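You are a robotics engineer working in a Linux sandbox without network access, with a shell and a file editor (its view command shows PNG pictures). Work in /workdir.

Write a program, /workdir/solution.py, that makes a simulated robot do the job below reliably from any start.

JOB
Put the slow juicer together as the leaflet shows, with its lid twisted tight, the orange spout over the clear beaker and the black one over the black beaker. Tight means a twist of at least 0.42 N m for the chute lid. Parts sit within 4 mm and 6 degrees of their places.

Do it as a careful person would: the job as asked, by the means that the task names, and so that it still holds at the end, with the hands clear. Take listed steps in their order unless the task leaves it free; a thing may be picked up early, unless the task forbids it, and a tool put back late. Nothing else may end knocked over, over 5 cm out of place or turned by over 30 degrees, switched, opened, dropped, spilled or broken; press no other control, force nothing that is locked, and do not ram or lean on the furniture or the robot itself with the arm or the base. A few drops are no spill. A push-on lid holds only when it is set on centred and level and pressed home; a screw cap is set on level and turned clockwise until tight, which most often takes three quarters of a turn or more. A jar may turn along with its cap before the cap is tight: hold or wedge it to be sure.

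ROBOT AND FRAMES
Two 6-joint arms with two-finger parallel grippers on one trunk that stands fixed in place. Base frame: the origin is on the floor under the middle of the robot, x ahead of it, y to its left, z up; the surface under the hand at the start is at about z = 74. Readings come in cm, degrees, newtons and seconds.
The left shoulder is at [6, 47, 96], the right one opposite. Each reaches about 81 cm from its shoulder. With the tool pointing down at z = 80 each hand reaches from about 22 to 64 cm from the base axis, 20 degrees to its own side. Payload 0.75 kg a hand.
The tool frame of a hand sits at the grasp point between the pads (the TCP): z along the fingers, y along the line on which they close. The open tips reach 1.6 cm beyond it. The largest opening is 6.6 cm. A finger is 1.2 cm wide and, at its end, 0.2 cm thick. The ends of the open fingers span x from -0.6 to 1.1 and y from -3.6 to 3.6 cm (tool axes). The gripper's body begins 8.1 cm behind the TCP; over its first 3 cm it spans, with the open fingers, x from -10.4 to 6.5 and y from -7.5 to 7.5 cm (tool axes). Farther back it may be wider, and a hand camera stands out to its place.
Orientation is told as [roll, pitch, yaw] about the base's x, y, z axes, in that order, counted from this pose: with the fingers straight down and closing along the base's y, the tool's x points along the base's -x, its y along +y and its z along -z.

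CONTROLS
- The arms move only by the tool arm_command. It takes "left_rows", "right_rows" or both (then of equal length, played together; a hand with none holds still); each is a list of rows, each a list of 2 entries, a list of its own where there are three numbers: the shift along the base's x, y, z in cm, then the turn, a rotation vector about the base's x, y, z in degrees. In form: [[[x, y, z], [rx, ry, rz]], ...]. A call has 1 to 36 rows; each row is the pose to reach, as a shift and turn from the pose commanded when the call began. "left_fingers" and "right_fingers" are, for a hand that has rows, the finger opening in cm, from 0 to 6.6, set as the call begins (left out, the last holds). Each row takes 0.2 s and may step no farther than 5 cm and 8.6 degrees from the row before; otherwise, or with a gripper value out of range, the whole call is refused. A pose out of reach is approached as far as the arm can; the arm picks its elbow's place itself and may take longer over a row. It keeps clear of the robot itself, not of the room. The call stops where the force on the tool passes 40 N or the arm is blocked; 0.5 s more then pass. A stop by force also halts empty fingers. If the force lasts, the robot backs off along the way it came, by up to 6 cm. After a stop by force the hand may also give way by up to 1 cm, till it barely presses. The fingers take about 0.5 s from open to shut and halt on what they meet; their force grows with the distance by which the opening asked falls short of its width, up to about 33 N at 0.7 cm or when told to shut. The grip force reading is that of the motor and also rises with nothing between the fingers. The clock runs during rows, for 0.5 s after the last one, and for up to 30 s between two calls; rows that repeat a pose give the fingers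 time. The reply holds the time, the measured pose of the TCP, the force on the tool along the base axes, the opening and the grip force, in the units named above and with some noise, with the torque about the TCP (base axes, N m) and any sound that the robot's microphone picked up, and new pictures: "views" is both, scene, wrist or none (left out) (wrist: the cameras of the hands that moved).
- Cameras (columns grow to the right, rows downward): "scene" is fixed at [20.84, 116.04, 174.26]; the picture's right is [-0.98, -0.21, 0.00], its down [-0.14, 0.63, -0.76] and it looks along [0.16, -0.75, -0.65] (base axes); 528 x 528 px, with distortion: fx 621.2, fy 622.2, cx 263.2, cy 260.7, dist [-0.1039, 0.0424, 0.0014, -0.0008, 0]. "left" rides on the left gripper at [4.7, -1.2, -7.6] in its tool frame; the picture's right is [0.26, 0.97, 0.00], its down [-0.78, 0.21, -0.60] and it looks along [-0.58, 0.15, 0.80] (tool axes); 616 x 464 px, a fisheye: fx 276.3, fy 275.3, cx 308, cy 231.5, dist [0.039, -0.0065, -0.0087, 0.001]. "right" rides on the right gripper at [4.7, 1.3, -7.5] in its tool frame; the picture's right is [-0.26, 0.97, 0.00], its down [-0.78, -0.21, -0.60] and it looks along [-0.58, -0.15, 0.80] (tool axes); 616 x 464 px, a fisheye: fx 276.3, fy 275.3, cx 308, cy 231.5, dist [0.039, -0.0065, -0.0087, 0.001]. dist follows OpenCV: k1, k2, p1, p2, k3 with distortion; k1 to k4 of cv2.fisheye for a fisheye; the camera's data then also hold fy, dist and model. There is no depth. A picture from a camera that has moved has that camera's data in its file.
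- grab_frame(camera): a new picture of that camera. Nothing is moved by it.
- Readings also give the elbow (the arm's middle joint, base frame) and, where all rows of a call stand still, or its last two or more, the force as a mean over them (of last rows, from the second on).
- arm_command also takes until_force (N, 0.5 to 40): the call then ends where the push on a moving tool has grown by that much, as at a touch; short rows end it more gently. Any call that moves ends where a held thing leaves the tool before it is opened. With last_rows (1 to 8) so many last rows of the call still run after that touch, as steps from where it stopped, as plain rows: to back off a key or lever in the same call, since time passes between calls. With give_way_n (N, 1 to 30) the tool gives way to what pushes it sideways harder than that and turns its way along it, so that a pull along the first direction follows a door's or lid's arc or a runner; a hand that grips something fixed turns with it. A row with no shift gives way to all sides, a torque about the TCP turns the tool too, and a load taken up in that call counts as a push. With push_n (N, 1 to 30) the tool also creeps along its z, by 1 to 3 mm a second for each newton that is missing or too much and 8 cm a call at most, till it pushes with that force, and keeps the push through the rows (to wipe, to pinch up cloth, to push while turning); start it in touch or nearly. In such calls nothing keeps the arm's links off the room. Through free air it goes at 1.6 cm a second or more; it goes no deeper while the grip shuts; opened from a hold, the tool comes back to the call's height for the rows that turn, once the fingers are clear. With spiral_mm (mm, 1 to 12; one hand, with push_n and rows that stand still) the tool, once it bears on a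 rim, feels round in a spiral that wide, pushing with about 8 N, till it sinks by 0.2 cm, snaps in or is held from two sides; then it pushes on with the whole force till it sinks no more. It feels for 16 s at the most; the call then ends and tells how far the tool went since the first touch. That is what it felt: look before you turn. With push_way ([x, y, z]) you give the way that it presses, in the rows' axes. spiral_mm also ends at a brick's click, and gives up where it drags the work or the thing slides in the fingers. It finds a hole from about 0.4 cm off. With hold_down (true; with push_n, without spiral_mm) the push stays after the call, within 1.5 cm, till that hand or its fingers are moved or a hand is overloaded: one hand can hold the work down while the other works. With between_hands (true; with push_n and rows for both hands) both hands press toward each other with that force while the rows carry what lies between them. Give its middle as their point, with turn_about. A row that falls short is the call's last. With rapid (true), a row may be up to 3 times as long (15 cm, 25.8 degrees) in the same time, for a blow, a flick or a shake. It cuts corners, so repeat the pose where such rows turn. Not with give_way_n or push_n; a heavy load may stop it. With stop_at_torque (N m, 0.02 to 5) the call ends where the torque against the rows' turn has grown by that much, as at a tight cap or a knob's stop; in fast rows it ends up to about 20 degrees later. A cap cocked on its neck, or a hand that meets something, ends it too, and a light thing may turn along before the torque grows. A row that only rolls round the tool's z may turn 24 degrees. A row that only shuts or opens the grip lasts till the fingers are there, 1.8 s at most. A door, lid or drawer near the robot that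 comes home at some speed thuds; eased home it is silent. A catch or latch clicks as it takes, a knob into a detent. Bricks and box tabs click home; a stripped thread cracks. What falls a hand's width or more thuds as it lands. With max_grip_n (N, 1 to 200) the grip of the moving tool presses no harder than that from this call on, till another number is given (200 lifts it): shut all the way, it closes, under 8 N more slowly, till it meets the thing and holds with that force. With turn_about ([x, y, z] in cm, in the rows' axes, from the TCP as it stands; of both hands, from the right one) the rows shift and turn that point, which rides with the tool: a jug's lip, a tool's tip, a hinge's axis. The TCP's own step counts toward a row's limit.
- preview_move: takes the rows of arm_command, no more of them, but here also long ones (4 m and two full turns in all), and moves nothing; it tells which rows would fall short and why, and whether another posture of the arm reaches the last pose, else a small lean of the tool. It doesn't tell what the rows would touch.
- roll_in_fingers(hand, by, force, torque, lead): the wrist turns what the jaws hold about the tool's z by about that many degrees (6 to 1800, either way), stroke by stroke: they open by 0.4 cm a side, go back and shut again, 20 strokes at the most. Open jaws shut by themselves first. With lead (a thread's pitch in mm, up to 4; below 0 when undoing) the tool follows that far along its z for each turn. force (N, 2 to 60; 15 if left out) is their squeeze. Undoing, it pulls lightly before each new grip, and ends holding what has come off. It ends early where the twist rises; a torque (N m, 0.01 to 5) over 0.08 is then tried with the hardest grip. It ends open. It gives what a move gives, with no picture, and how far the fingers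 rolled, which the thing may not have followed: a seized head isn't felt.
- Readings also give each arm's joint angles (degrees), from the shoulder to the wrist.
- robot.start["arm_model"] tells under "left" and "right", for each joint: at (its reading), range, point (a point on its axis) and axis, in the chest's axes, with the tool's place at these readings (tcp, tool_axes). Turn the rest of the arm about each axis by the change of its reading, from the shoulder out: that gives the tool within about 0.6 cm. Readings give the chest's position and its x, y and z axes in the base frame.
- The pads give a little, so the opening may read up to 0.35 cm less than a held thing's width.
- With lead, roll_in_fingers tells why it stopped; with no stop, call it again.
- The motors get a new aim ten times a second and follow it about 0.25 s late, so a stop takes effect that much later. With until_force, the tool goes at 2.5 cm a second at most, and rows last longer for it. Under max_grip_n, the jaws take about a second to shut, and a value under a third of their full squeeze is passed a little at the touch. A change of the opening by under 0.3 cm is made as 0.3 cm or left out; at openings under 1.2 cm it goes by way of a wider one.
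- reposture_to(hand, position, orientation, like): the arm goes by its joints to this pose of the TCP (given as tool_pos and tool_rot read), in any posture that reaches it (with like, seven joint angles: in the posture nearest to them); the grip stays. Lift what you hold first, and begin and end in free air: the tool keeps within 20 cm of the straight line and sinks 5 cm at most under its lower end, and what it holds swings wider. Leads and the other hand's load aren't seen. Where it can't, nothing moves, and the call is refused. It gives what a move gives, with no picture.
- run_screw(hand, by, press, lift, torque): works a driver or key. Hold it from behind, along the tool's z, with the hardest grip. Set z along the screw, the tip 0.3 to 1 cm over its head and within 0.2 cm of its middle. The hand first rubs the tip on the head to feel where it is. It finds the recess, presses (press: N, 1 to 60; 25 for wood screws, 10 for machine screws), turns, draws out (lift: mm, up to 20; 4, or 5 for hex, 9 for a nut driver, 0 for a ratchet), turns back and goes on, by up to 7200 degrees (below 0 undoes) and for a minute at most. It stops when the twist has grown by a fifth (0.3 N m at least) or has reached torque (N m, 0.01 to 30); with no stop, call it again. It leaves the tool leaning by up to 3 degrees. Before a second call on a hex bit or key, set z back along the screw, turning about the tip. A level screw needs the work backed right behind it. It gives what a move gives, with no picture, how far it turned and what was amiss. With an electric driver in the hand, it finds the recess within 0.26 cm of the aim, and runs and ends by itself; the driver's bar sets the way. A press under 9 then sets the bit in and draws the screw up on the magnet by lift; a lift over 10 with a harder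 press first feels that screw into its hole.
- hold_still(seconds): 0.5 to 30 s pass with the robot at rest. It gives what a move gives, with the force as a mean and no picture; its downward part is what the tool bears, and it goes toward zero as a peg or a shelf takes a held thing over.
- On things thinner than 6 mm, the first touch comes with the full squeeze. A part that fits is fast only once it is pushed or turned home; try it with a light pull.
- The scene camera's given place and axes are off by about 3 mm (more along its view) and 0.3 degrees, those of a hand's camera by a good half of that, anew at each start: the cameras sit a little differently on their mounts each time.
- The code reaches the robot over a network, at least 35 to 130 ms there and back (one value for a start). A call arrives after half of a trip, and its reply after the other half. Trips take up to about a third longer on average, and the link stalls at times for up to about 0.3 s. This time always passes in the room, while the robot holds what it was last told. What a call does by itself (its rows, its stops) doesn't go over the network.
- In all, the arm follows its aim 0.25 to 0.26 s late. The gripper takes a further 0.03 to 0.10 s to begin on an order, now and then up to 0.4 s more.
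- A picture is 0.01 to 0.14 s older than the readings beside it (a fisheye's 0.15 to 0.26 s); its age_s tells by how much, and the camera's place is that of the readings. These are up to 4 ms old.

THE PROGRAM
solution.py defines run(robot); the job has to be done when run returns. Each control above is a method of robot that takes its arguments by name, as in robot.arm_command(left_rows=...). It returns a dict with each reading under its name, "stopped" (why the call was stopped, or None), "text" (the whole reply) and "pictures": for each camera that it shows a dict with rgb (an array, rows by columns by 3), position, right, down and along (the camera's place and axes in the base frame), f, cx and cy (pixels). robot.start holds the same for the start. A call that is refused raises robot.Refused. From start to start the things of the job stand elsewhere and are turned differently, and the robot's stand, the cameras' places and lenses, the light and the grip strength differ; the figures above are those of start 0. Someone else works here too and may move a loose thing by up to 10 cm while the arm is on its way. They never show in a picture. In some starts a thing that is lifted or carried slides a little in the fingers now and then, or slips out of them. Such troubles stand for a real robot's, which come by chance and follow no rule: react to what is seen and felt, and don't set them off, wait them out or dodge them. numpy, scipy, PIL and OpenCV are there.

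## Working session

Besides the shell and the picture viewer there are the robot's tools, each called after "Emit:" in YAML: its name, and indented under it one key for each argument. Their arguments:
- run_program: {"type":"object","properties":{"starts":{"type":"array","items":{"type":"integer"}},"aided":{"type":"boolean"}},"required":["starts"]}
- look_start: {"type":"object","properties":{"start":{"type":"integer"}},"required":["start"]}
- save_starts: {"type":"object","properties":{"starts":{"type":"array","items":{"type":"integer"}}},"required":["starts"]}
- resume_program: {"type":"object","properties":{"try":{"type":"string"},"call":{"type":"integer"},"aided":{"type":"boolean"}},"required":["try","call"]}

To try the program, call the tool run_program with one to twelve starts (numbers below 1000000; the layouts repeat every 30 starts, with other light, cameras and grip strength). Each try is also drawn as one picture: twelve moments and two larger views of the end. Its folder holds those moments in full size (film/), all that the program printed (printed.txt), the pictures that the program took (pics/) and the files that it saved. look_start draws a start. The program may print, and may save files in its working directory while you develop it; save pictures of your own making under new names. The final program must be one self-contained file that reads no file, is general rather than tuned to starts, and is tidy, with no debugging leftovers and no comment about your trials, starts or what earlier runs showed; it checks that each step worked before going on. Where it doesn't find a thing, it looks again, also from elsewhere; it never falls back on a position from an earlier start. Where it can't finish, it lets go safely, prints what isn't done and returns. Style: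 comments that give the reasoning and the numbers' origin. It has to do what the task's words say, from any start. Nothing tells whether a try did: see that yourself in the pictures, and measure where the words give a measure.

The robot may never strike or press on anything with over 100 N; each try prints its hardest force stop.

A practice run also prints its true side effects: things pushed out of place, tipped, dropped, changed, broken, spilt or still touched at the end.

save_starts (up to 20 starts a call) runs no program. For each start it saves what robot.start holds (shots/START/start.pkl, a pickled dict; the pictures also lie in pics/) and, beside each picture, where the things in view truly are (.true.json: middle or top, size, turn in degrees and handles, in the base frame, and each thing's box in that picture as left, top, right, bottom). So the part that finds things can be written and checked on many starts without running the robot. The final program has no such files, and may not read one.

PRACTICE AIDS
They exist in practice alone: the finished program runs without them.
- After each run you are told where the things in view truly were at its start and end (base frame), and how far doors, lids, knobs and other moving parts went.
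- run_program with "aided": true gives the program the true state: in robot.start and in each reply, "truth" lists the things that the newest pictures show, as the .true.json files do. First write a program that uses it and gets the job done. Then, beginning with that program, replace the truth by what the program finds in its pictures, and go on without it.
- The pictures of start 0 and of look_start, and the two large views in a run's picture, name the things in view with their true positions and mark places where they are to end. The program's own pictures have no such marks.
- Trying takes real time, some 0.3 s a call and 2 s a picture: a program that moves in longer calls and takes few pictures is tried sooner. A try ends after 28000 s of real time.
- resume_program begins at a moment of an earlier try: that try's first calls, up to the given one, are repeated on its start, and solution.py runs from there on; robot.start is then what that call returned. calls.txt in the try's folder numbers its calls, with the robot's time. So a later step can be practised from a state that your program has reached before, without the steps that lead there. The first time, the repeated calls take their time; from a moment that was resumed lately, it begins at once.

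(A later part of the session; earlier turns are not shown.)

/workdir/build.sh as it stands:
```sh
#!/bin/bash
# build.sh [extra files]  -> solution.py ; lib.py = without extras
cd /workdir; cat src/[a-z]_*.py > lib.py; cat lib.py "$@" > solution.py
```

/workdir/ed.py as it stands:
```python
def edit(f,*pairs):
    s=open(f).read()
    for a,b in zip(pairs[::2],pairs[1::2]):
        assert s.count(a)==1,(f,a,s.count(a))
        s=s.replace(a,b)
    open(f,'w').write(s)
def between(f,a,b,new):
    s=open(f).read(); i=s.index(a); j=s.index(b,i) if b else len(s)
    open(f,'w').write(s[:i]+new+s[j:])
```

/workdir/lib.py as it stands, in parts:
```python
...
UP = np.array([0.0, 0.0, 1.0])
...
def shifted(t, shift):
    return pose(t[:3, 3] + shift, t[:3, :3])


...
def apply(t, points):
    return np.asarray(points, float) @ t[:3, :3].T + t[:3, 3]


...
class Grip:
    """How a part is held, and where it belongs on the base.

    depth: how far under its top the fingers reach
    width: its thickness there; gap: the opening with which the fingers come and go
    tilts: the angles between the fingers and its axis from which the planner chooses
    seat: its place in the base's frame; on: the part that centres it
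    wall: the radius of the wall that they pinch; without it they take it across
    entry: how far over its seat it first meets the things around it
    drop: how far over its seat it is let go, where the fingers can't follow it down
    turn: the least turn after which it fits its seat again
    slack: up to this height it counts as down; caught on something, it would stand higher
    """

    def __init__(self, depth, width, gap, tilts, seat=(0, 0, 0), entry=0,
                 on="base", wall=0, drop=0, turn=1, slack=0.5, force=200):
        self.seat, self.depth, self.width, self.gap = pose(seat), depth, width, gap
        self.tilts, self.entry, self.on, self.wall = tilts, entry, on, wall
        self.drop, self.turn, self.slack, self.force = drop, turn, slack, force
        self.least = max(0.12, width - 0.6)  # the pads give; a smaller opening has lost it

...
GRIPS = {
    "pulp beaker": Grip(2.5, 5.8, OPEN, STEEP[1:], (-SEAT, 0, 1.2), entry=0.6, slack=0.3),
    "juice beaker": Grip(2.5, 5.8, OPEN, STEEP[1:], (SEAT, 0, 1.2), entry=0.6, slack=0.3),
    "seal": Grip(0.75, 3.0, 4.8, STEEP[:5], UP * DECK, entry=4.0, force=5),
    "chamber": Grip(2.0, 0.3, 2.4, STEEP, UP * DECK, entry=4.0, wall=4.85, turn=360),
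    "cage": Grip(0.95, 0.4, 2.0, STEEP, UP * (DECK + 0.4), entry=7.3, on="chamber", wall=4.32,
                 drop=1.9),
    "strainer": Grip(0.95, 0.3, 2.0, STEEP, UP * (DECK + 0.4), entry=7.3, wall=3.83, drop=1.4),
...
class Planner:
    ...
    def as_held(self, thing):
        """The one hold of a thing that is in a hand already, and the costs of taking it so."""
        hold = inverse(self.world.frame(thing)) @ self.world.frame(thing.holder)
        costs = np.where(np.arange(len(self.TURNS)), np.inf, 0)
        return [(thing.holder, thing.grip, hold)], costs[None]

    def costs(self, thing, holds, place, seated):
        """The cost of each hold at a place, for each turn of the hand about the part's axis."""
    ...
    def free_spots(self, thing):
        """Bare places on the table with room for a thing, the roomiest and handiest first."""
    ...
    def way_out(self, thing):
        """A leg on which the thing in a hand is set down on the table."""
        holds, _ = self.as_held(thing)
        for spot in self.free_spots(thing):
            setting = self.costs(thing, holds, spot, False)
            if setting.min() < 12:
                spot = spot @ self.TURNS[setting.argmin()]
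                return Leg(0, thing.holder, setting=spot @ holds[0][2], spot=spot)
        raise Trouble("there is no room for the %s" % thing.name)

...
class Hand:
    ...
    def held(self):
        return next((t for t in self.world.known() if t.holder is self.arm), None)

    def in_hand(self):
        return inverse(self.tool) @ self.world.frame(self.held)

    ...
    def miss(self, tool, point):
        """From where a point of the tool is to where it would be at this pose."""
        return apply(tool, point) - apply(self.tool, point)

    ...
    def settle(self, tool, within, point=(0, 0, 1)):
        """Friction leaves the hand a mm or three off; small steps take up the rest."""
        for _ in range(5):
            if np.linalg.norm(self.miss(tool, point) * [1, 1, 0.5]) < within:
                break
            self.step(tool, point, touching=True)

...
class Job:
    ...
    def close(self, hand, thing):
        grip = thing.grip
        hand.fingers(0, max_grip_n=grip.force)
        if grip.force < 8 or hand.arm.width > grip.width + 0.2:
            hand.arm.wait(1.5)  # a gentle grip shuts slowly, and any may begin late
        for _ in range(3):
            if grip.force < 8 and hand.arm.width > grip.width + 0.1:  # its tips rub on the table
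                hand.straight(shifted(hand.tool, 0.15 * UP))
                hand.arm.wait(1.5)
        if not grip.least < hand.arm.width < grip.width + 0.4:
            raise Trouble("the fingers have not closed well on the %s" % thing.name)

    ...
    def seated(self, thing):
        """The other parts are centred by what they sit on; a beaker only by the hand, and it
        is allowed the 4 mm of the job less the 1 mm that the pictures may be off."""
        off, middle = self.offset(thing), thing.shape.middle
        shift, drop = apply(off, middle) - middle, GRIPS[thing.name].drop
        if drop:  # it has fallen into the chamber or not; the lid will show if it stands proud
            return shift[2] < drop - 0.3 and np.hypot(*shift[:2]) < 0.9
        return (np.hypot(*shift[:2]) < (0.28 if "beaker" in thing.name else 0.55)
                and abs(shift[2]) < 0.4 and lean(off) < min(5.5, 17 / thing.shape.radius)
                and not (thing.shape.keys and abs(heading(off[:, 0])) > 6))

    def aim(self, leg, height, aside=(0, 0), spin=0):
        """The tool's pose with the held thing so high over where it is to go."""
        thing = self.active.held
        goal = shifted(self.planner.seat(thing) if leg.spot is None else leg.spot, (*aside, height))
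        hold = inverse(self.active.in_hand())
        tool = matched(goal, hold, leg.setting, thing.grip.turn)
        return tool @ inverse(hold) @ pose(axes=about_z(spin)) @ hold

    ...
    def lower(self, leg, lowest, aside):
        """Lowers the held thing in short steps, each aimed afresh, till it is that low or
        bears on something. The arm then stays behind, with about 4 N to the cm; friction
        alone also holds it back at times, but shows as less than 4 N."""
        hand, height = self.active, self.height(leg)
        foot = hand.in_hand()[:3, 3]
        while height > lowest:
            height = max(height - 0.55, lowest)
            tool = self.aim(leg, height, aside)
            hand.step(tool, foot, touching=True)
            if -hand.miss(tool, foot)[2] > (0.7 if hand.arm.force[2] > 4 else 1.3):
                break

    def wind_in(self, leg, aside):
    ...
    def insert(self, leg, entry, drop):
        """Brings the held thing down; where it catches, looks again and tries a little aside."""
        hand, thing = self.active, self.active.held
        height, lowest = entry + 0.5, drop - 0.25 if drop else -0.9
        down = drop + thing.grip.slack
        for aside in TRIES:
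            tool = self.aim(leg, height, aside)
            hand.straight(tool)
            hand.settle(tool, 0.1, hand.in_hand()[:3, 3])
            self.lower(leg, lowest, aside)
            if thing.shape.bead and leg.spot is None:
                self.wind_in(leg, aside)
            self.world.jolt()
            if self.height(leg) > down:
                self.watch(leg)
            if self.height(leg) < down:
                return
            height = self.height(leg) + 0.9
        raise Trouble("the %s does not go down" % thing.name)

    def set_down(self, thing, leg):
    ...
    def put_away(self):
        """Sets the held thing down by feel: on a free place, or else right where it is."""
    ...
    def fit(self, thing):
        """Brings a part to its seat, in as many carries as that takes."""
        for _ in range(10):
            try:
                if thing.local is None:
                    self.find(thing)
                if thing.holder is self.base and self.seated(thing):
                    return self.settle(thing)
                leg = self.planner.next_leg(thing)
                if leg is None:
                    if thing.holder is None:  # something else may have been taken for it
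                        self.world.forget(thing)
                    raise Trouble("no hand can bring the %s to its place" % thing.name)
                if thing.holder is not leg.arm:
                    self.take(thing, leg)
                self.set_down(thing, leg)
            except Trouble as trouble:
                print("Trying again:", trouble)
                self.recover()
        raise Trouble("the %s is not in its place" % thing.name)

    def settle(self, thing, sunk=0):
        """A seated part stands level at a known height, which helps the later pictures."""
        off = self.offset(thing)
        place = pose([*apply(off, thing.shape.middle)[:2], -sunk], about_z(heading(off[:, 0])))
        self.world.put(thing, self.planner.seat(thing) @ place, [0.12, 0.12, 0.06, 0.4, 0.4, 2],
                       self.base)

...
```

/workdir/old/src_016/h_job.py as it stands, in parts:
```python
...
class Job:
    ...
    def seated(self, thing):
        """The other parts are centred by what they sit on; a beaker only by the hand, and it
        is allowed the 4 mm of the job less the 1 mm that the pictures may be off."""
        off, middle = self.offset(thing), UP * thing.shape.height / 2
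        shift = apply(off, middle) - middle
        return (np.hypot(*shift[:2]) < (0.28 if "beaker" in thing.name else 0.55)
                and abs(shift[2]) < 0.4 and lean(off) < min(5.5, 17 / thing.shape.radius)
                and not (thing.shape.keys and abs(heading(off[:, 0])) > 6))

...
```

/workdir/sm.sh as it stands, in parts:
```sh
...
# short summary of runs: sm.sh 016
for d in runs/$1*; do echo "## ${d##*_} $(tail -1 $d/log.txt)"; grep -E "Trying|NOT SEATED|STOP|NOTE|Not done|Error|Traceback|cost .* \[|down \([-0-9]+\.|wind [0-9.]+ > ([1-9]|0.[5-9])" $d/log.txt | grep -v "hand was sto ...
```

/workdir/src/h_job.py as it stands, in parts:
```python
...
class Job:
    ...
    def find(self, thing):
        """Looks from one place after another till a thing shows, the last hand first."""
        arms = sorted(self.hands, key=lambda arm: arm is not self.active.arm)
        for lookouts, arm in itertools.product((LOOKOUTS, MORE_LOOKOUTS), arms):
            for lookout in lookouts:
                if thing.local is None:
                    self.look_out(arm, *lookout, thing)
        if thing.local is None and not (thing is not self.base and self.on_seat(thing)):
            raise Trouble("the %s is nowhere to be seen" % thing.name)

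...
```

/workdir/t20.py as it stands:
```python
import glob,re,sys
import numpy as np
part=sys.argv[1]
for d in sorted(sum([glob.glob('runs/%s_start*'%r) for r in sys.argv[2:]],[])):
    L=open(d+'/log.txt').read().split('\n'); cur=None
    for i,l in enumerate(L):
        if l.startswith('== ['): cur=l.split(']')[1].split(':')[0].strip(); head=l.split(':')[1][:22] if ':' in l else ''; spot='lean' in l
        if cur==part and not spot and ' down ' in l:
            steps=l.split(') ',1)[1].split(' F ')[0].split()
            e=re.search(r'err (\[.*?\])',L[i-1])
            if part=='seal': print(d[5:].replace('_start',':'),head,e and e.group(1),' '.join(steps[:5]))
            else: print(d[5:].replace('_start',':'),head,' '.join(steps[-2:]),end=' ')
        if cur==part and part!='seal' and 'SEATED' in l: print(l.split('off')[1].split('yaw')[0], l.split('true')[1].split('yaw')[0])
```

```bash
cd /workdir; export OMP_NUM_THREADS=1; cp -r src old/src_033; cat > p1.py <<'EOF'
from ed import *
edit('src/f_plan.py',
'''                 drop=1.9),''','''                 drop=2.45),''',
'''        """A leg on which the thing in a hand is set down on the table."""
        holds, _ = self.as_held(thing)
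        for spot in self.free_spots(thing):
            setting = self.costs(thing, holds, spot, False)
''','''        """A leg on which the thing in a hand is set down on the table. The last cm is left to
        feel, as the finger tips may reach lower than a thing that has swung in them."""
        holds, _ = self.as_held(thing)
        for spot in self.free_spots(thing):
            setting = self.costs(thing, holds, shifted(spot, UP), False)
''',
'''    drop: how far over its seat it is let go, where the fingers can't follow it down
''','''    drop: how far over its seat it is let go, so that the fingers open above the chamber's rim
''')
edit('src/h_job.py',
'''        shift, drop = apply(off, middle) - middle, GRIPS[thing.name].drop
        if drop:  # it has fallen into the chamber or not; the lid will show if it stands proud
            return shift[2] < drop - 0.3 and np.hypot(*shift[:2]) < 0.9
''','''        shift = apply(off, middle) - middle
        if GRIPS[thing.name].drop:  # little of it shows; the lid will tell if it stands proud
            return shift[2] < 1.0 and np.hypot(*shift[:2]) < 0.8
''',
'''        bears on something. The arm then stays behind, with about 4 N to the cm; friction
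        alone also holds it back at times, but shows as less than 4 N."""
        hand, height = self.active, self.height(leg)
        foot = hand.in_hand()[:3, 3]
''','''        bears on something. The arm then stays behind, with 6 to 25 N to the cm; friction
        alone also holds it back at times, but shows as less than 4 N. A thing in a gentle grip
        swings if it catches at its entry, so there the arm gives up sooner."""
        hand, height = self.active, self.height(leg)
        foot, grip = hand.in_hand()[:3, 3], hand.held.grip
''',
'''            if -hand.miss(tool, foot)[2] > (0.7 if hand.arm.force[2] > 4 else 1.3):
                break
''','''            behind, force = -hand.miss(tool, foot)[2], hand.arm.force[2]
            tender = grip.gentle and leg.spot is None and height + behind > grip.entry - 1
            if behind > (0.5 if tender or force > 13 else 0.7 if force > 4 else 1.3):
                break
''',
'''            if self.height(leg) < down:
                return
''','''            if self.height(leg) < down:
                if drop:  # nothing guides it as it falls
                    hand.settle(self.aim(leg, lowest), 0.08, hand.in_hand()[:3, 3])
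                return
''',
'''                    if thing.holder is None:  # something else may have been taken for it
''','''                    if thing.holder in self.hands:
                        self.put_away()
                    elif thing.holder is None:  # something else may have been taken for it
''',
'''        if grip.force < 8 or hand.arm.width''','''        if grip.gentle or hand.arm.width''',
'''            if grip.force < 8 and hand.arm.width''','''            if grip.gentle and hand.arm.width''')
edit('src/f_plan.py',
'''        self.least = max(0.12''','''        self.gentle = force < 8  # rubber keeps its shape under that
        self.least = max(0.12''')
EOF
python p1.py; ./build.sh src/dbg.py; awk 'length>100' lib.py; python t20.py cage 031 033 | cut -c1-170; python t20.py strainer 031 033 | cut -c1-170; ls runs/033_start124/*.pkl | tr '\n' ' '; ls runs/033_start122/state*.pkl runs/033_start120/state*.pkl | tr '\n' ' '
```

```text
031:100  right tilt 38 az 30>4 1.9(-1,0,-1|3) 1.8(-0,-0,-2|4)  [-0.03 -0.05 -0.03] lean 0.6   [37.9, 12.9, 87.1] tilt 0 
031:109  right tilt 30 az 30>5 2.1(0,-0,-3|-0) 1.9(1,0,-2|-1)  [-0.01 -0.04 -0.02] lean 0.5   [42.9, 2.8, 87.1] tilt 0 
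031:90  right tilt 20 az -29> 1.8(1,-1,1|1) 1.7(2,0,-1|-3)  [-0.02  0.09 -0.01] lean 0.7   [48.0, -2.2, 87.1] tilt 0 
031:91  left tilt 20 az 9>-30 1.9(-0,1,-2|10) 1.8(-0,1,-2|11)  [ 0.03  0.07 -0.02] lean 0.8   [43.1, 17.8, 87.1] tilt 0 
031:92  right tilt 51 az 109> 2.1(0,0,-3|-2) 2.1(0,-0,-5|-1)  [-0.00  0.03 -0.02] lean 0.1   [53.0, 7.8, 87.1] tilt 0 
031:93  right tilt 38 az 10>5 1.6(1,1,2|3) 1.5(-1,-1,2|1)  [-0.04  0.04 -0.02] lean 0.5   [48.2, 3.0, 87.1] tilt 0 
031:94  right tilt 20 az 40>4 1.9(1,0,-2|-1) 1.9(1,0,-3|-1)  [ 0.06 -0.08 -0.03] lean 0.5   [47.8, -7.2, 87.1] tilt 0 
031:95  left tilt 30 az 0>-60 2.4(-0,0,-2|4) 1.6(-0,1,0|5)  [ 0.08 -0.03 -0.02] lean 0.7   [52.9, 2.9, 87.1] tilt 0 
031:96  right tilt 51 az 119> 2.0(-0,-0,-1|0) 1.8(-1,-1,-2|1)  [ 0.06  0.04 -0.02] lean 0.1   [53.0, 7.8, 87.1] tilt 0 
031:97  right tilt 30 az 100> 1.4(-0,0,3|5) 1.4(-0,-0,3|3)  [-0.09  0.00 -0.00] lean 0.5   [48.1, -2.1, 87.1] tilt 0 
031:98  right tilt 45 az 80>5 1.5(-0,-2,1|7) 1.6(0,-0,1|2)  [-0.12 -0.04 -0.03] lean 0.5   [47.9, 8.2, 87.1] tilt 0 
031:99  right tilt 20 az 40>6 2.1(-0,0,-3|0) 1.9(-1,-0,-3|3)  [ 0.00  0.07 -0.01] lean 0.6   [43.2, -2.2, 87.1] tilt 0 
033:114  right tilt 30 az 10>2 2.4(1,-1,-3|2) 1.8(2,-1,-1|1)  [ 0.02 -0.03 -0.03] lean 0.4   [47.9, 2.8, 87.1] tilt 0 
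033:115  left tilt 38 az -50>- 1.5(1,-1,2|1) 1.6(-0,0,1|-1)  [ 0.04 -0.03 -0.05] lean 0.8   [53.0, 8.0, 87.1] tilt 0 
033:116  right tilt 45 az -60> 1.5(2,-0,3|3) 1.6(0,0,1|2)  [-0.01  0.04 -0.02] lean 0.4   [43.1, 13.1, 87.1] tilt 0 
033:117  right tilt 38 az 10>5 1.7(1,1,1|-1) 1.7(1,-1,-1|1)  [-0.08 -0.04 -0.02] lean 0.6   [53.0, -1.9, 87.1] tilt 0 
033:118  right tilt 20 az 100> 1.9(-1,0,-1|2) 1.7(-0,0,-0|2)  [-0.02  0.02 -0.01] lean 0.6   [48.0, -2.2, 87.1] tilt 0 
033:119  right tilt 30 az 119> 1.7(-0,-0,0|3) 1.6(-0,-0,0|2)  [-0.01  0.02 -0.02] lean 0.5   [48.0, 2.9, 87.1] tilt 0 
033:120  right tilt 20 az -29> 2.0(1,-0,-3|1) 1.8(0,-1,-1|3)  [ 0.08 -0.87  0.66] lean 3.3   [47.0, -2.4, 88.1] tilt 2 
033:121  left tilt 20 az 10>-2 2.1(-0,0,-2|7) 2.1(-1,1,-4|8)  [ 0.06  0.06 -0.02] lean 0.7   [43.0, 17.8, 87.1] tilt 0 
033:122  right tilt 51 az 110> 1.7(1,-0,1|3) 1.5(-0,1,1|3)  [-0.11 -0.11 -0.01] lean 0.1   [52.7, 8.1, 87.1] tilt 0 
033:123  right tilt 30 az -10> 1.9(-0,0,0|3) 1.8(-0,-0,-2|2)  [-0.02  0.02 -0.01] lean 0.5   [48.0, 2.9, 87.1] tilt 0 
033:125  left tilt 30 az 0>-60 2.1(1,-1,0|2) 1.8(-0,-0,-2|2)  [ 0.04 -0.09 -0.03] lean 0.8   [52.7, 3.0, 87.1] tilt 0 
031:100  right tilt 38 az -49> 1.4(-0,1,3|2) 1.3(-0,1,-2|2)  [ 0.26 -0.16 -0.01] lean 0.3   [37.9, 12.9, 87.3] tilt 0 
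031:109  right tilt 30 az -69> 1.6(-1,-1,-3|2) 1.3(-1,-0,-2|3)  [0.01 0.04 0.00] lean 0.2   [43.0, 3.0, 87.3] tilt 0 
031:90  right tilt 30 az -60> 1.5(-0,-1,-3|0) 1.2(0,0,-1|0)  [-0.09  0.10  0.02] lean 1.1   [48.3, -1.8, 88.0] tilt 4 
031:91  right tilt 56 az -19> 1.7(-1,-0,-5|-1) 0.9(-0,-0,2|-3)  [ 0.01 -0.05 -0.03] lean 0.1   [43.0, 17.9, 87.3] tilt 0 
031:92  left tilt 20 az -29>- 1.7(-2,3,-5|2) 1.1(-0,-1,0|1)  [ 0.16 -0.07 -0.00] lean 0.3   [52.9, 7.8, 87.3] tilt 0 
031:93  right tilt 30 az -99> 1.3(1,1,-1|-0) 1.1(1,0,1|-1)  [ 0.04  0.01 -0.02] lean 0.4   [47.9, 3.0, 87.3] tilt 0 
031:94  right tilt 20 az 129> 1.3(-0,-0,-1|2) 1.1(0,0,0|1)  [ 0.05 -0.00 -0.01] lean 0.3   [48.0, -7.0, 87.3] tilt 0 
031:95  right tilt 45 az -59> 1.4(-1,-0,-2|2) 1.0(-0,0,1|2)  [-0.02 -0.04 -0.02] lean 0.2   [52.8, 3.1, 87.3] tilt 0 
031:96  right tilt 51 az 80>5 1.2(0,-1,0|2) 1.1(0,-1,1|2)  [ 0.08 -0.02 -0.02] lean 0.2   [52.8, 8.0, 87.3] tilt 0 
031:97  right tilt 45 az 39>1 1.3(0,0,0|2) 0.8(1,1,4|0)  [ 0.07 -0.03 -0.02] lean 0.3   [47.9, -1.9, 87.3] tilt 0 
031:98  right tilt 45 az -50> 1.5(0,0,1|2) 1.3(1,0,-1|2)  [ 0.02 -0.01 -0.01] lean 0.1   [47.9, 8.0, 87.3] tilt 0 
031:99  right tilt 20 az 90>6 1.3(0,1,-1|1) 1.2(0,1,-1|1)  [ 0.40 -0.10  0.15] lean 1.1   [43.0, -2.1, 87.3] tilt 0 
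033:114  right tilt 30 az -59> 1.3(-0,-0,1|3) 0.8(-0,0,4|2)  [ 0.03 -0.09 -0.03] lean 0.1   [47.8, 3.0, 87.3] tilt 0 
033:115  right tilt 51 az -9>4 1.8(-1,0,-2|3) 1.3(-1,-1,-1|3)  [ 0.04  0.07 -0.02] lean 0.1   [53.0, 7.8, 87.3] tilt 0 
033:116  right tilt 45 az -79> 1.3(1,-0,-0|3) 1.2(1,0,-0|1)  [ 0.05 -0.00 -0.02] lean 0.3   [42.8, 13.0, 87.3] tilt 0 
033:117  right tilt 38 az 40>5 1.6(1,-0,-3|-2) 1.5(0,-2,-3|-0)  [-0.48  0.37 -0.39] lean 7.8   [53.2, -1.6, 87.9] tilt 1 
033:118  right tilt 30 az 110> 1.8(-0,-0,-3|1) 1.4(0,-0,-2|1)  [0.13 0.06 0.03] lean 0.3   [48.0, -2.2, 87.3] tilt 0 
033:119  right tilt 30 az 119> 1.8(0,0,-2|-0) 0.9(0,-1,2|0)  [ 0.11  0.09 -0.03] lean 0.1   [48.1, 2.8, 87.3] tilt 0 
033:120  right tilt 30 az -59> 7.3(-1,-3,-7|3) 7.3(-2,-4,-12|5) 033:120  right tilt 30 az -59> 1.7(-0,-0,-0|2) 1.4(-0,-3,-3|8)  [-0.08 -0.02  0.10] lean 0.8   [47.4, -1.9
033:121  left tilt 20 az -108> 1.3(1,-1,-1|4) 1.2(1,-1,-0|3)  [-0.02  0.11  0.04] lean 0.4   [43.1, 18.2, 87.3] tilt 0 
033:122  left tilt 20 az -29>- 1.7(0,0,-0|2) 1.0(1,0,2|2)  [ 0.04 -0.01  0.06] lean 0.1   [52.9, 7.9, 87.3] tilt 0 
033:123  right tilt 30 az -99> 1.4(0,-0,-2|0) 1.4(0,-1,-2|-0)  [ 0.26 -0.09  0.03] lean 0.7   [47.9, 3.0, 87.3] tilt 0 
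033:125  right tilt 45 az -59> 1.5(-0,1,-2|-2) 1.2(2,0,-1|-2)  [ 0.02 -0.02 -0.01] lean 0.2   [52.9, 3.0, 87.3] tilt 0 
runs/033_start124/look003.pkl runs/033_start124/look006.pkl runs/033_start124/look009.pkl runs/033_start124/look012.pkl runs/033_start124/look016.pkl runs/033_start124/look019.pkl runs/033_start124/look022.pkl runs/033_start124/look025.pkl runs/033_start124/look029.pkl runs/033_start124/look032.pkl runs/033_start124/look037.pkl runs/033_start124/look040.pkl runs/033_start124/look043.pkl runs/033_start124/look057.pkl runs/033_start124/look061.pkl runs/033_start124/look064.pkl runs/033_start124/look069.pkl runs/033_start124/look072.pkl runs/033_start124/look075.pkl runs/033_start124/look085.pkl runs/033_start124/look089.pkl runs/033_start124/look092.pkl runs/033_start124/look098.pkl runs/033_start124/look101.pkl runs/033_start124/look104.pkl runs/033_start124/look117.pkl runs/033_start124/moves.pkl runs/033_start124/state025.pkl runs/033_start124/state057.pkl runs/033_start124/state085.pkl runs/033_start120/state025.pkl runs/033_start120/state062.pkl runs/033_start120/state090.pkl runs/033_start120/state1024.pkl runs/033_start120/state125.pkl runs/033_start120/state163.pkl runs/033_start120/state199.pkl runs/033_start120/state249.pkl runs/033_start120/state380.pkl runs/033_start120/state563.pkl runs/033_start120/state646.pkl runs/033_start120/state724.pkl runs/033_start120/state766.pkl runs/033_start120/state831.pkl runs/033_start120/state897.pkl runs/033_start120/state920.pkl runs/033_start120/state982.pkl runs/033_start120/state995.pkl runs/033_start122/state025.pkl runs/033_start122/state057.pkl runs/033_start122/state085.pkl runs/033_start122/state095.pkl runs/033_start122/state129.pkl runs/033_start122/state153.pkl runs/033_start122/state191.pkl runs/033_start122/state224.pkl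 runs/033_start122/state260.pkl runs/033_start122/state297.pkl runs/033_start122/state324.pkl runs/033_start122/state371.pkl runs/033_start122/state403.pkl runs/033_start122/state446.pkl runs/033_start122/state475.pkl 
```

```bash
cd /workdir; sed -i "s|^CASES=.*|CASES=[('033_start124/look117','seal'),('033_start124/look104','seal'),('033_start122/look114','seal'),('033_start120/state163','cage','strainer')]|" src/look_hook.txt; ./build.sh src/dbg.py src/look_hook.txt; tail -3 solution.py
```

```text
    except Exception: traceback.print_exc(file=sys.stdout)
    sys.stdout=out; print(''.join(l[:150].rstrip()+'\n' for l in open('log.txt') if l[:2]=='==' or 'SEATED' in l or 'Err' in l or 'Tr' in l))
CASES=[('033_start124/look117','seal'),('033_start124/look104','seal'),('033_start122/look114','seal'),('033_start120/state163','cage','strainer')]
```

Emit:
resume_program:
  try: "033_start124"
  call: 117
  aided: true

```text
start 124: the program ran to its end; ended at 486 s after 221 calls; force stops 0; side effects: none; picture: runs/035_start124/film.png
truly, at the start (base frame, cm): juice beaker middle [29.9, -33.1, 77.3], turned 31.0 degrees; pulp beaker middle [34.5, 27.2, 77.3], turned 129.0 degrees; shaft seal middle [55.1, 33.9, 74.5], turned -112.0 degrees; juicing chamber middle [46.2, 23.3, 77.7], turned 89.0 degrees; wiper cage middle [62.6, -30.4, 77.2], turned 90.0 degrees; strainer cone middle [31.5, -17.7, 77.4], turned 37.0 degrees; auger middle [39.0, -37.4, 77.8], turned 162.0 degrees; feed funnel middle [31.9, 6.9, 75.7], turned -91.0 degrees; food pusher middle [42.3, -52.1, 77.9], turned -29.0 degrees; chute lid middle [40.6, 42.9, 77.3], turned 113.0 degrees; slow juicer base middle [48.0, -7.0, 80.7], turned -90.0 degrees
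truly, at the end (base frame, cm): juice beaker middle [48.1, -16.1, 78.5], turned -29.0 degrees; pulp beaker middle [48.1, 2.1, 78.5], turned -130.0 degrees; shaft seal middle [48.0, -6.9, 84.0], turned -64.0 degrees; juicing chamber middle [46.2, 23.3, 77.7], turned 89.0 degrees; wiper cage middle [62.6, -30.4, 77.2], turned 90.0 degrees; strainer cone middle [31.5, -17.7, 77.4], turned 37.0 degrees; auger middle [39.0, -37.4, 77.8], turned 162.0 degrees; feed funnel middle [31.9, 6.9, 75.7], turned -91.0 degrees; food pusher middle [42.3, -52.1, 77.9], turned -29.0 degrees; chute lid middle [40.6, 42.9, 77.3], turned 113.0 degrees; slow juicer base middle [48.0, -7.0, 80.7], turned -90.0 degrees
== [117] seal: left tilt 39 az -60>-60 cost 1.1
Trying again: the seal has swung in the fingers
== [137] seal: left tilt 67 az -62>-87 cost 10.9
Trying again: the left hand did not get there: stopped in row 1 (left hand): the held thing left the tool; the commanded pose is now the measured one
   NOT SEATED seal off [-0.60  0.95  1.93] lean 31.7 yaw 11.8 | true [47.9, -6.7, 87.2] tilt 40 yaw -108.0
== [215] seal: right tilt 30 az 0>-9 cost 0.7
Trying again: the right hand did not get there: stopped in row 1 (right hand): the held thing left the tool; the commanded pose is now the measured on
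== [246] seal: right tilt 30 az -10>99 cost 1.3
Trying again: the right hand did not get there: stopped in row 5 (right hand): the held thing left the tool; the commanded pose is now the measured on
   SEATED seal off [-0.07 -0.02 -0.00] lean 0.1 yaw -0.0 | true [48.0, -6.9, 84.0] tilt 0 yaw -64.0
```

Emit:
resume_program:
  try: "033_start124"
  call: 104
  aided: true

```text
start 124: the program ran to its end; ended at 198 s after 25 calls; force stops 0; side effects: none; picture: runs/036_start124/film.png
truly, at the start (base frame, cm): juice beaker middle [29.9, -33.1, 77.3], turned 31.0 degrees; pulp beaker middle [34.5, 27.2, 77.3], turned 129.0 degrees; shaft seal middle [55.1, 33.9, 74.5], turned -112.0 degrees; juicing chamber middle [46.2, 23.3, 77.7], turned 89.0 degrees; wiper cage middle [62.6, -30.4, 77.2], turned 90.0 degrees; strainer cone middle [31.5, -17.7, 77.4], turned 37.0 degrees; auger middle [39.0, -37.4, 77.8], turned 162.0 degrees; feed funnel middle [31.9, 6.9, 75.7], turned -91.0 degrees; food pusher middle [42.3, -52.1, 77.9], turned -29.0 degrees; chute lid middle [40.6, 42.9, 77.3], turned 113.0 degrees; slow juicer base middle [48.0, -7.0, 80.7], turned -90.0 degrees
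truly, at the end (base frame, cm): juice beaker middle [48.1, -16.1, 78.5], turned -29.0 degrees; pulp beaker middle [48.1, 2.1, 78.5], turned -130.0 degrees; shaft seal middle [48.0, -7.0, 84.0], turned -74.0 degrees; juicing chamber middle [46.2, 23.3, 77.7], turned 89.0 degrees; wiper cage middle [62.6, -30.4, 77.2], turned 90.0 degrees; strainer cone middle [31.5, -17.7, 77.4], turned 37.0 degrees; auger middle [39.0, -37.4, 77.8], turned 162.0 degrees; feed funnel middle [31.9, 6.9, 75.7], turned -91.0 degrees; food pusher middle [42.3, -52.1, 77.9], turned -29.0 degrees; chute lid middle [40.6, 42.9, 77.3], turned 113.0 degrees; slow juicer base middle [48.0, -7.0, 80.7], turned -90.0 degrees; juicer leaflet middle [78.9, 18.8, 87.3], turned -97.0 degrees
== [104] seal: left tilt 39 az -60>-60 cost 1.1
   SEATED seal off [-0.00  0.02 -0.01] lean 0.1 yaw 129.9 | true [48.0, -7.0, 84.0] tilt 0 yaw -74.0
```

Emit:
resume_program:
  try: "033_start120"
  call: 163
  aided: true

```text
start 120: the program ran to its end; ended at 341 s after 83 calls; force stops 0; side effects: none; picture: runs/037_start120/film.png
truly, at the start (base frame, cm): juice beaker middle [44.0, -38.0, 77.3], turned 17.0 degrees; pulp beaker middle [38.2, 21.1, 77.3], turned 124.0 degrees; shaft seal middle [43.4, 36.8, 74.5], turned -70.0 degrees; juicing chamber middle [53.6, 26.9, 77.7], turned -5.0 degrees; wiper cage middle [51.3, -25.1, 77.2], turned -90.0 degrees; strainer cone middle [54.9, -39.0, 77.4], turned 152.0 degrees; auger middle [31.2, -19.7, 77.8], turned 73.0 degrees; feed funnel middle [34.5, 3.1, 75.7], turned 175.0 degrees; food pusher middle [63.9, -18.2, 77.9], turned 125.0 degrees; chute lid middle [44.0, 48.1, 77.3], turned 119.0 degrees; slow juicer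 base middle [48.0, -2.0, 80.7], turned -90.0 degrees
truly, at the end (base frame, cm): juice beaker middle [48.1, -11.1, 78.5], turned 180.0 degrees; pulp beaker middle [48.0, 7.1, 78.5], turned -15.0 degrees; shaft seal middle [47.9, -2.0, 84.0], turned -154.0 degrees; juicing chamber middle [47.9, -1.9, 87.2], turned -88.0 degrees; wiper cage middle [47.9, -1.9, 87.1], turned 13.0 degrees; strainer cone middle [48.0, -1.9, 87.3], turned -114.0 degrees; auger middle [31.2, -19.7, 77.8], turned 73.0 degrees; feed funnel middle [34.5, 3.1, 75.7], turned 175.0 degrees; food pusher middle [63.9, -18.2, 77.9], turned 125.0 degrees; chute lid middle [44.0, 48.1, 77.3], turned 119.0 degrees; slow juicer base middle [48.0, -2.0, 80.7], turned -90.0 degrees
== [163] cage: right tilt 20 az -29>70 cost 0.8
   SEATED cage off [-0.04 -0.06 -0.02] lean 0.6 yaw -168.8 | true [47.8, -2.0, 87.1] tilt 0 yaw 13.0
== [203] strainer: right tilt 30 az -59>30 cost 0.9
   SEATED strainer off [-0.03  0.02  0.01] lean 0.1 yaw -178.1 | true [48.0, -1.9, 87.3] tilt 0 yaw -114.0
```

```bash
cd /workdir; cut -c1-230 runs/035_start124/log.txt | sed 's/; the commanded pose.*//'; echo; cut -c1-230 runs/036_start124/log.txt; cut -c1-230 runs/037_start120/log.txt | grep -v look
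```

```text
('033_start124/look117', 'seal') 0.5510603104213203
== [117] seal: left tilt 39 az -60>-60 cost 1.1 
  [119] t184 look l:base88/88 seal78/67 | rel [-0.18  0.32 12.71] lean 7.3 err [-0.18  0.32  0.26] truelean 12 w2.92
  [122] t189 look l:base93/91 pulp81/81 juic90/82 seal84/84 | rel [-4.29  1.53 15.51] lean 1.3 err [-0.29  0.53  0.26] truelean 6 w2.92
  [125] t193 look l:base90/90 seal86/88 | rel [ 0.14 -0.20 15.46] lean 1.4 err [-0.26  0.30  0.11] truelean 5 w2.92
   [132] down (0, 0) 4.0(0,-0,-2|2) 3.7(-1,2,-5|6) F [-0.20  1.50  5.90]
  [134] t201 look l:base90/91 seal68/60 | rel [-0.19 -0.13 13.58] lean 26.6 err [-0.39  0.27  0.13] truelean 26 w2.92
Trying again: the seal has swung in the fingers
== [137] seal: left tilt 67 az -62>-87 cost 10.9 
  [139] t208 look l:base90/93 juic77/77 seal76/68 | rel [-0.17 -0.38 17.48] lean 23.0 err [-0.07  0.12  0.13] truelean 27 w2.92
  [142] t214 look l:base98/92 seal76/78 | rel [-6.12  2.90 15.53] lean 12.6 err [ 0.08  0.60 -1.02] truelean 4 w2.92
  [145] t219 look l:base87/88 seal73/81 | rel [-0.19 -0.60 16.01] lean 12.8 err [ 0.11 -0.30  0.06] truelean 7 w2.92
  [157] STOPPED stopped in row 1 (left hand): the held thing left the tool
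   [157] down (0, 0) 4.2(-1,-1,-2|-1) 3.7(-0,0,-3|-1) 3.3(-0,0,-4|-1) 2.8(-0,-0,-5|8) 2.2(-1,-1,-4|12) F [-2.50  1.90 -0.30]
Trying again: the left hand did not get there: stopped in row 1 (left hand): the held thing left the tool
  [164] t243 look l:base94/96 pulp95/80
  [167] t246 look l:base93/92 pulp81/92
  [170] t250 look l:
  [173] t254 look l:base90/96 pulp89/93
  [177] t261 look r:base93/94 pulp77/73 juic86/87
  [180] t266 look r:base92/88 pulp81/84 juic97/95
  [183] t270 look r:base99/96 juic97/99
  [186] t273 look r:base96/90 pulp89/82 juic98/92
  [190] t280 look l:base95/90 pulp89/87 juic91/78
  [193] t286 look l:base94/93 pulp78/86
  [196] t290 look l:
  [199] t295 look l:
  [203] t302 look r:base95/91 pulp86/82 juic94/94
  [206] t307 look r:base91/90 pulp82/85
  [209] t311 look r:
  [212] t316 look r:
  [215] t321 look r:base90/89 pulp70/83 juic98/96 seal90/85 | rel [ 0.95  0.60 11.94] lean 31.5 err [ 1.05  0.30 -1.31] truelean 40
   NOT SEATED seal off [-0.60  0.95  1.93] lean 31.7 yaw 11.8 | true [47.9, -6.7, 87.2] tilt 40 yaw -108.0
== [215] seal: right tilt 30 az 0>-9 cost 0.7 
  [218] t326 look r:base96/94 pulp54/78 seal91/88 | rel [ 0.40  0.50 12.47] lean 35.4 err [ 0.50  0.20 -0.78] truelean 40
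  [221] t329 look r:base95/92 seal92/90 | rel [ 0.21  0.45 12.75] lean 37.6 err [ 0.31  0.15 -0.50] truelean 40
  [227] t337 look r:base93/91 seal90/83 | rel [-0.08  0.43 16.03] lean 38.2 err [ 0.22  0.13 -0.32] truelean 39 w2.99
  [230] t343 look r:base94/93 pulp77/75 juic84/85 seal92/92 | rel [ 0.63  5.68 17.15] lean 0.4 err [ 0.23 -0.12 -0.20] truelean 1 w2.99
  [233] t347 look r:base91/87 pulp71/77 juic88/77 seal94/92 | rel [ 0.01 -0.09 15.51] lean 0.3 err [ 0.21 -0.09 -0.14] truelean 0 w2.99
  [243] STOPPED stopped in row 1 (right hand): the held thing left the tool
   [243] down (0, 0) 3.5(1,-0,1|2) 3.4(0,-0,-4|5) 2.9(-1,-0,-4|8) F [3.40 3.60 1.10]
Trying again: the right hand did not get there: stopped in row 1 (right hand): the held thing left the tool
== [246] seal: right tilt 30 az -10>99 cost 1.3 
  [248] t361 look r:base93/92 pulp71/71 juic87/79 seal77/70 | rel [-0.34 -0.01 16.92] lean 7.1 err [-0.04  0.09 -0.43] truelean 29 w2.62
  [251] t369 look r:base93/94 seal76/70 | rel [-2.95 -0.88 16.25] lean 0.7 err [-0.05  0.02 -0.40] truelean 23 w2.62
  [254] t373 look r:base89/90 seal80/70 | rel [ 0.06  0.21 15.40] lean 0.7 err [-0.04  0.11 -0.45] truelean 23 w2.62
   [267] down (0, 0) 4.0(-0,-0,-2|2) 3.3(0,0,-1|3) 2.8(-0,-0,-2|4) 2.0(0,-1,1|2) 1.6(0,-1,-0|3) 1.4(-0,-1,-5|10) 1.4(-1,-1,-10|16) F [-0.70 -2.80 15.80]
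  [269] t386 look r:base79/77 seal67/63 | rel [-0.28  0.63 11.69] lean 7.3 err [-0.28  0.63 -0.26] truelean 11 w2.58
   [277] down (0, 0) 2.4(3,-5,-4|1) 2.2(3,-5,-8|4) F [-11.80  -2.10   4.20]
  [279] t394 look r:base81/79 seal66/63 | rel [-0.36  1.64 12.19] lean 14.6 err [-0.36  1.74 -0.26] truelean 3 w2.62
  [280] STOPPED stopped in row 5 (right hand): the held thing left the tool
Trying again: the right hand did not get there: stopped in row 5 (right hand): the held thing left the tool
  [286] t407 look r:base94/96 pulp77/72 juic88/90
  [289] t411 look r:base98/94 pulp88/92 juic97/95
  [292] t415 look r:base97/97 juic98/97
  [295] t419 look r:base95/93 pulp88/85 juic97/94
  [299] t426 look l:base96/95 pulp92/80
  [302] t430 look l:base95/96 pulp89/89
  [305] t434 look l:
  [308] t437 look l:base93/96 pulp89/87
  [312] t444 look r:base97/94 pulp87/85 juic89/90
  [315] t448 look r:base96/95 pulp79/80
  [318] t452 look r:
  [321] t457 look r:
  [325] t464 look l:base97/92 pulp90/89 juic93/81
  [328] t469 look l:base95/93 pulp79/83
  [331] t474 look l:
  [334] t478 look l:
  [338] t486 look r:base94/95 pulp70/81 juic96/95 seal92/94 | rel [-0.01  0.07 10.00] lean 0.1 err [-0.01 -0.03 -0.05] truelean 0
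   SEATED seal off [-0.07 -0.02 -0.00] lean 0.1 yaw -0.0 | true [48.0, -6.9, 84.0] tilt 0 yaw -64.0

('033_start124/look104', 'seal') 0.451060310421326
== [104] seal: left tilt 39 az -60>-60 cost 1.1 
  [106] t172 look l:base93/93 juic84/85 seal90/92 | rel [ 0.06  0.09 15.23] lean 0.6 err [ 0.06 -0.11 -0.12] truelean 1 w2.82
  [109] t177 look l:base98/96 pulp71/78 juic84/83 seal92/84 | rel [-4.32  1.04 17.09] lean 0.1 err [ 0.08 -0.06 -0.06] truelean 1 w2.82
  [112] t181 look l:base91/93 juic88/83 seal90/88 | rel [-0.03 -0.06 15.23] lean 0.6 err [ 0.07 -0.16 -0.12] truelean 0 w2.82
   [124] down (0, 0) 4.1(1,-2,-2|1) 3.6(0,-0,-3|2) 2.8(-0,1,-1|1) 2.5(-1,2,-4|3) 2.0(-1,1,-4|4) 1.2(-1,1,-1|3) 0.9(-1,1,-4|4) 0.2(-0,1,-2|3) -0.1(-0,1,-5|8) -0.2(-1,1,-7|10) F [-8.90 11.60  9.90]
  [129] t198 look l:base95/92 pulp74/82 seal85/79 | rel [ 0.03 -0.01 10.00] lean 0.1 err [ 0.03 -0.01 -0.05] truelean 0
   SEATED seal off [-0.00  0.02 -0.01] lean 0.1 yaw 129.9 | true [48.0, -7.0, 84.0] tilt 0 yaw -74.0
('033_start120/state163', 'cage', 'strainer') 0.5352055624617833
== [163] cage: right tilt 20 az -29>70 cost 0.8 
   [193] down (0, 0) 7.4(-1,0,-1|2) 7.2(-1,-1,-5|2) 6.2(0,-1,-1|2) 5.8(0,-1,-2|2) 5.3(0,-1,-3|2) 4.5(0,-1,-0|2) 3.7(1,-0,3|1) 3.6(1,0,-2|-1) 3.1(0,-1,-3|3) 2.3(0,-1,0|1) 2.1(0,-1,1|3) F [ 9.30 10.00  3.10]
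   SEATED cage off [-0.04 -0.06 -0.02] lean 0.6 yaw -168.8 | true [47.8, -2.0, 87.1] tilt 0 yaw 13.0
== [203] strainer: right tilt 30 az -59>30 cost 0.9 
   [236] down (0, 0) 7.3(-0,1,-1|1) 6.6(0,-0,1|-1) 6.6(1,-1,-4|2) 5.8(-0,-2,-1|1) 5.0(1,1,1|2) 4.7(1,-0,-2|0) 4.1(0,-2,-1|1) 3.3(1,-1,2|1) 3.0(0,1,-1|-1) 2.2(0,-0,1|-0) 1.9(1,-1,-1|0) 1.4(1,-0,-2|-1) 1.4(1,-0,-2|-1) F [ 2.70  2.40
   SEATED strainer off [-0.03  0.02  0.01] lean 0.1 yaw -178.1 | true [48.0, -1.9, 87.3] tilt 0 yaw -114.0
```

```bash
cd /workdir; cat > p2.py <<'EOF'
from ed import *
edit('src/h_job.py',
'''            try:
                if thing.local is None:
                    self.find(thing)
''','''            try:
                if thing.holder in self.hands and thing.grip.gentle:
                    self.put_away()  # once it has slid in that grip, it swings at every move
                if thing.local is None:
                    self.find(thing)
''')
EOF
python p2.py; ./build.sh src/dbg.py src/look_hook.txt; grep -n "def forget" -A8 src/e_world.py
```

```text
83:    def forget(self, thing):
84-        thing.fell |= thing.holder in self.arms
85-        thing.holder, thing.local, thing.trust = None, None, 0
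86-
87-    def frame(self, what, mean=None):
88-        """The true pose of a thing or of an arm's tool."""
89-        mean = self.mean if mean is None else mean
90-        if what is None:
91-            return np.eye(4)
```

Emit:
resume_program:
  try: "033_start124"
  call: 117
  aided: true

```text
start 124: the program ran to its end; ended at 255 s after 55 calls; force stops 0; side effects: none; picture: runs/038_start124/film.png
truly, at the start (base frame, cm): juice beaker middle [29.9, -33.1, 77.3], turned 31.0 degrees; pulp beaker middle [34.5, 27.2, 77.3], turned 129.0 degrees; shaft seal middle [55.1, 33.9, 74.5], turned -112.0 degrees; juicing chamber middle [46.2, 23.3, 77.7], turned 89.0 degrees; wiper cage middle [62.6, -30.4, 77.2], turned 90.0 degrees; strainer cone middle [31.5, -17.7, 77.4], turned 37.0 degrees; auger middle [39.0, -37.4, 77.8], turned 162.0 degrees; feed funnel middle [31.9, 6.9, 75.7], turned -91.0 degrees; food pusher middle [42.3, -52.1, 77.9], turned -29.0 degrees; chute lid middle [40.6, 42.9, 77.3], turned 113.0 degrees; slow juicer base middle [48.0, -7.0, 80.7], turned -90.0 degrees
truly, at the end (base frame, cm): juice beaker middle [48.1, -16.1, 78.5], turned -29.0 degrees; pulp beaker middle [48.1, 2.1, 78.5], turned -130.0 degrees; shaft seal middle [48.0, -6.9, 84.0], turned -65.0 degrees; juicing chamber middle [46.2, 23.3, 77.7], turned 89.0 degrees; wiper cage middle [62.6, -30.4, 77.2], turned 90.0 degrees; strainer cone middle [31.5, -17.7, 77.4], turned 37.0 degrees; feed funnel middle [31.9, 6.9, 75.7], turned -91.0 degrees; food pusher middle [42.3, -52.1, 77.9], turned -29.0 degrees; chute lid middle [40.6, 42.9, 77.3], turned 113.0 degrees; slow juicer base middle [48.0, -7.0, 80.7], turned -90.0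 degrees; juicer leaflet middle [78.9, 18.8, 87.3], turned -97.0 degrees
== [130] seal: right tilt 20 az -29>40 cost 1.3
   SEATED seal off [-0.08  0.03  0.02] lean 0.2 yaw 161.1 | true [48.0, -6.9, 84.0] tilt 0 yaw -65.0
```

```bash
cd /workdir; cut -c1-230 runs/038_start124/log.txt | sed 's/; the commanded pose.*//'; ./build.sh src/dbg.py
```

```text
('033_start124/look117', 'seal') 0.5510603104213203
   [125] down (0, 0) 1.8(-0,-1,4|3) 1.5(-0,0,2|3) 1.0(2,-1,1|2) 0.7(0,-0,-1|3) 0.3(-0,1,-3|6) 0.0(-0,2,-6|12) -0.2(-1,3,-9|13) F [-0.60  5.90 13.10]
  [130] t202 look l:base96/98 pulp94/80
== [130] seal: right tilt 20 az -29>40 cost 1.3 
  [134] t212 look r:base90/92 juic93/81 seal88/97 | rel [-18.18   1.54   0.51] lean 0.0 err [ 0.02 -0.06 -0.04] truelean 0
  [137] t215 look r:base99/94 juic99/87 seal92/97 | rel [-18.19   1.54   0.51] lean 0.0 err [ 0.01 -0.06 -0.04] truelean 0
  [146] t226 look r:juic86/73 seal94/89 | rel [-18.10   1.61   3.56] lean 0.9 err [ 0.00 -0.09  0.01] truelean 0 w2.79
  [149] t233 look r:base93/95 pulp81/84 juic95/92 seal91/77 | rel [-2.19 -2.15 16.87] lean 0.5 err [ 0.01  0.05 -0.08] truelean 1 w2.79
  [152] t236 look r:base94/88 pulp69/81 juic95/94 seal85/77 | rel [ 0.13 -0.00 15.55] lean 0.2 err [ 0.03 -0.00 -0.10] truelean 1 w2.79
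   [167] down (0, 0) 3.8(-0,-0,-4|2) 3.1(-0,-0,-3|0) 2.5(0,-1,-2|0) 1.9(-0,-1,-1|3) 1.3(1,0,-1|2) 0.7(0,1,0|3) 0.2(-0,-1,-1|3) -0.0(-0,-1,-4|7) -0.3(-2,-2,-6|11) F [-3.70 -3.30 11.30]
  [172] t255 look r:base92/94 pulp83/85 juic92/91 seal88/92 | rel [ 0.03  0.07 10.02] lean 0.2 err [ 0.03 -0.03 -0.03] truelean 0
   SEATED seal off [-0.08  0.03  0.02] lean 0.2 yaw 161.1 | true [48.0, -6.9, 84.0] tilt 0 yaw -65.0
```

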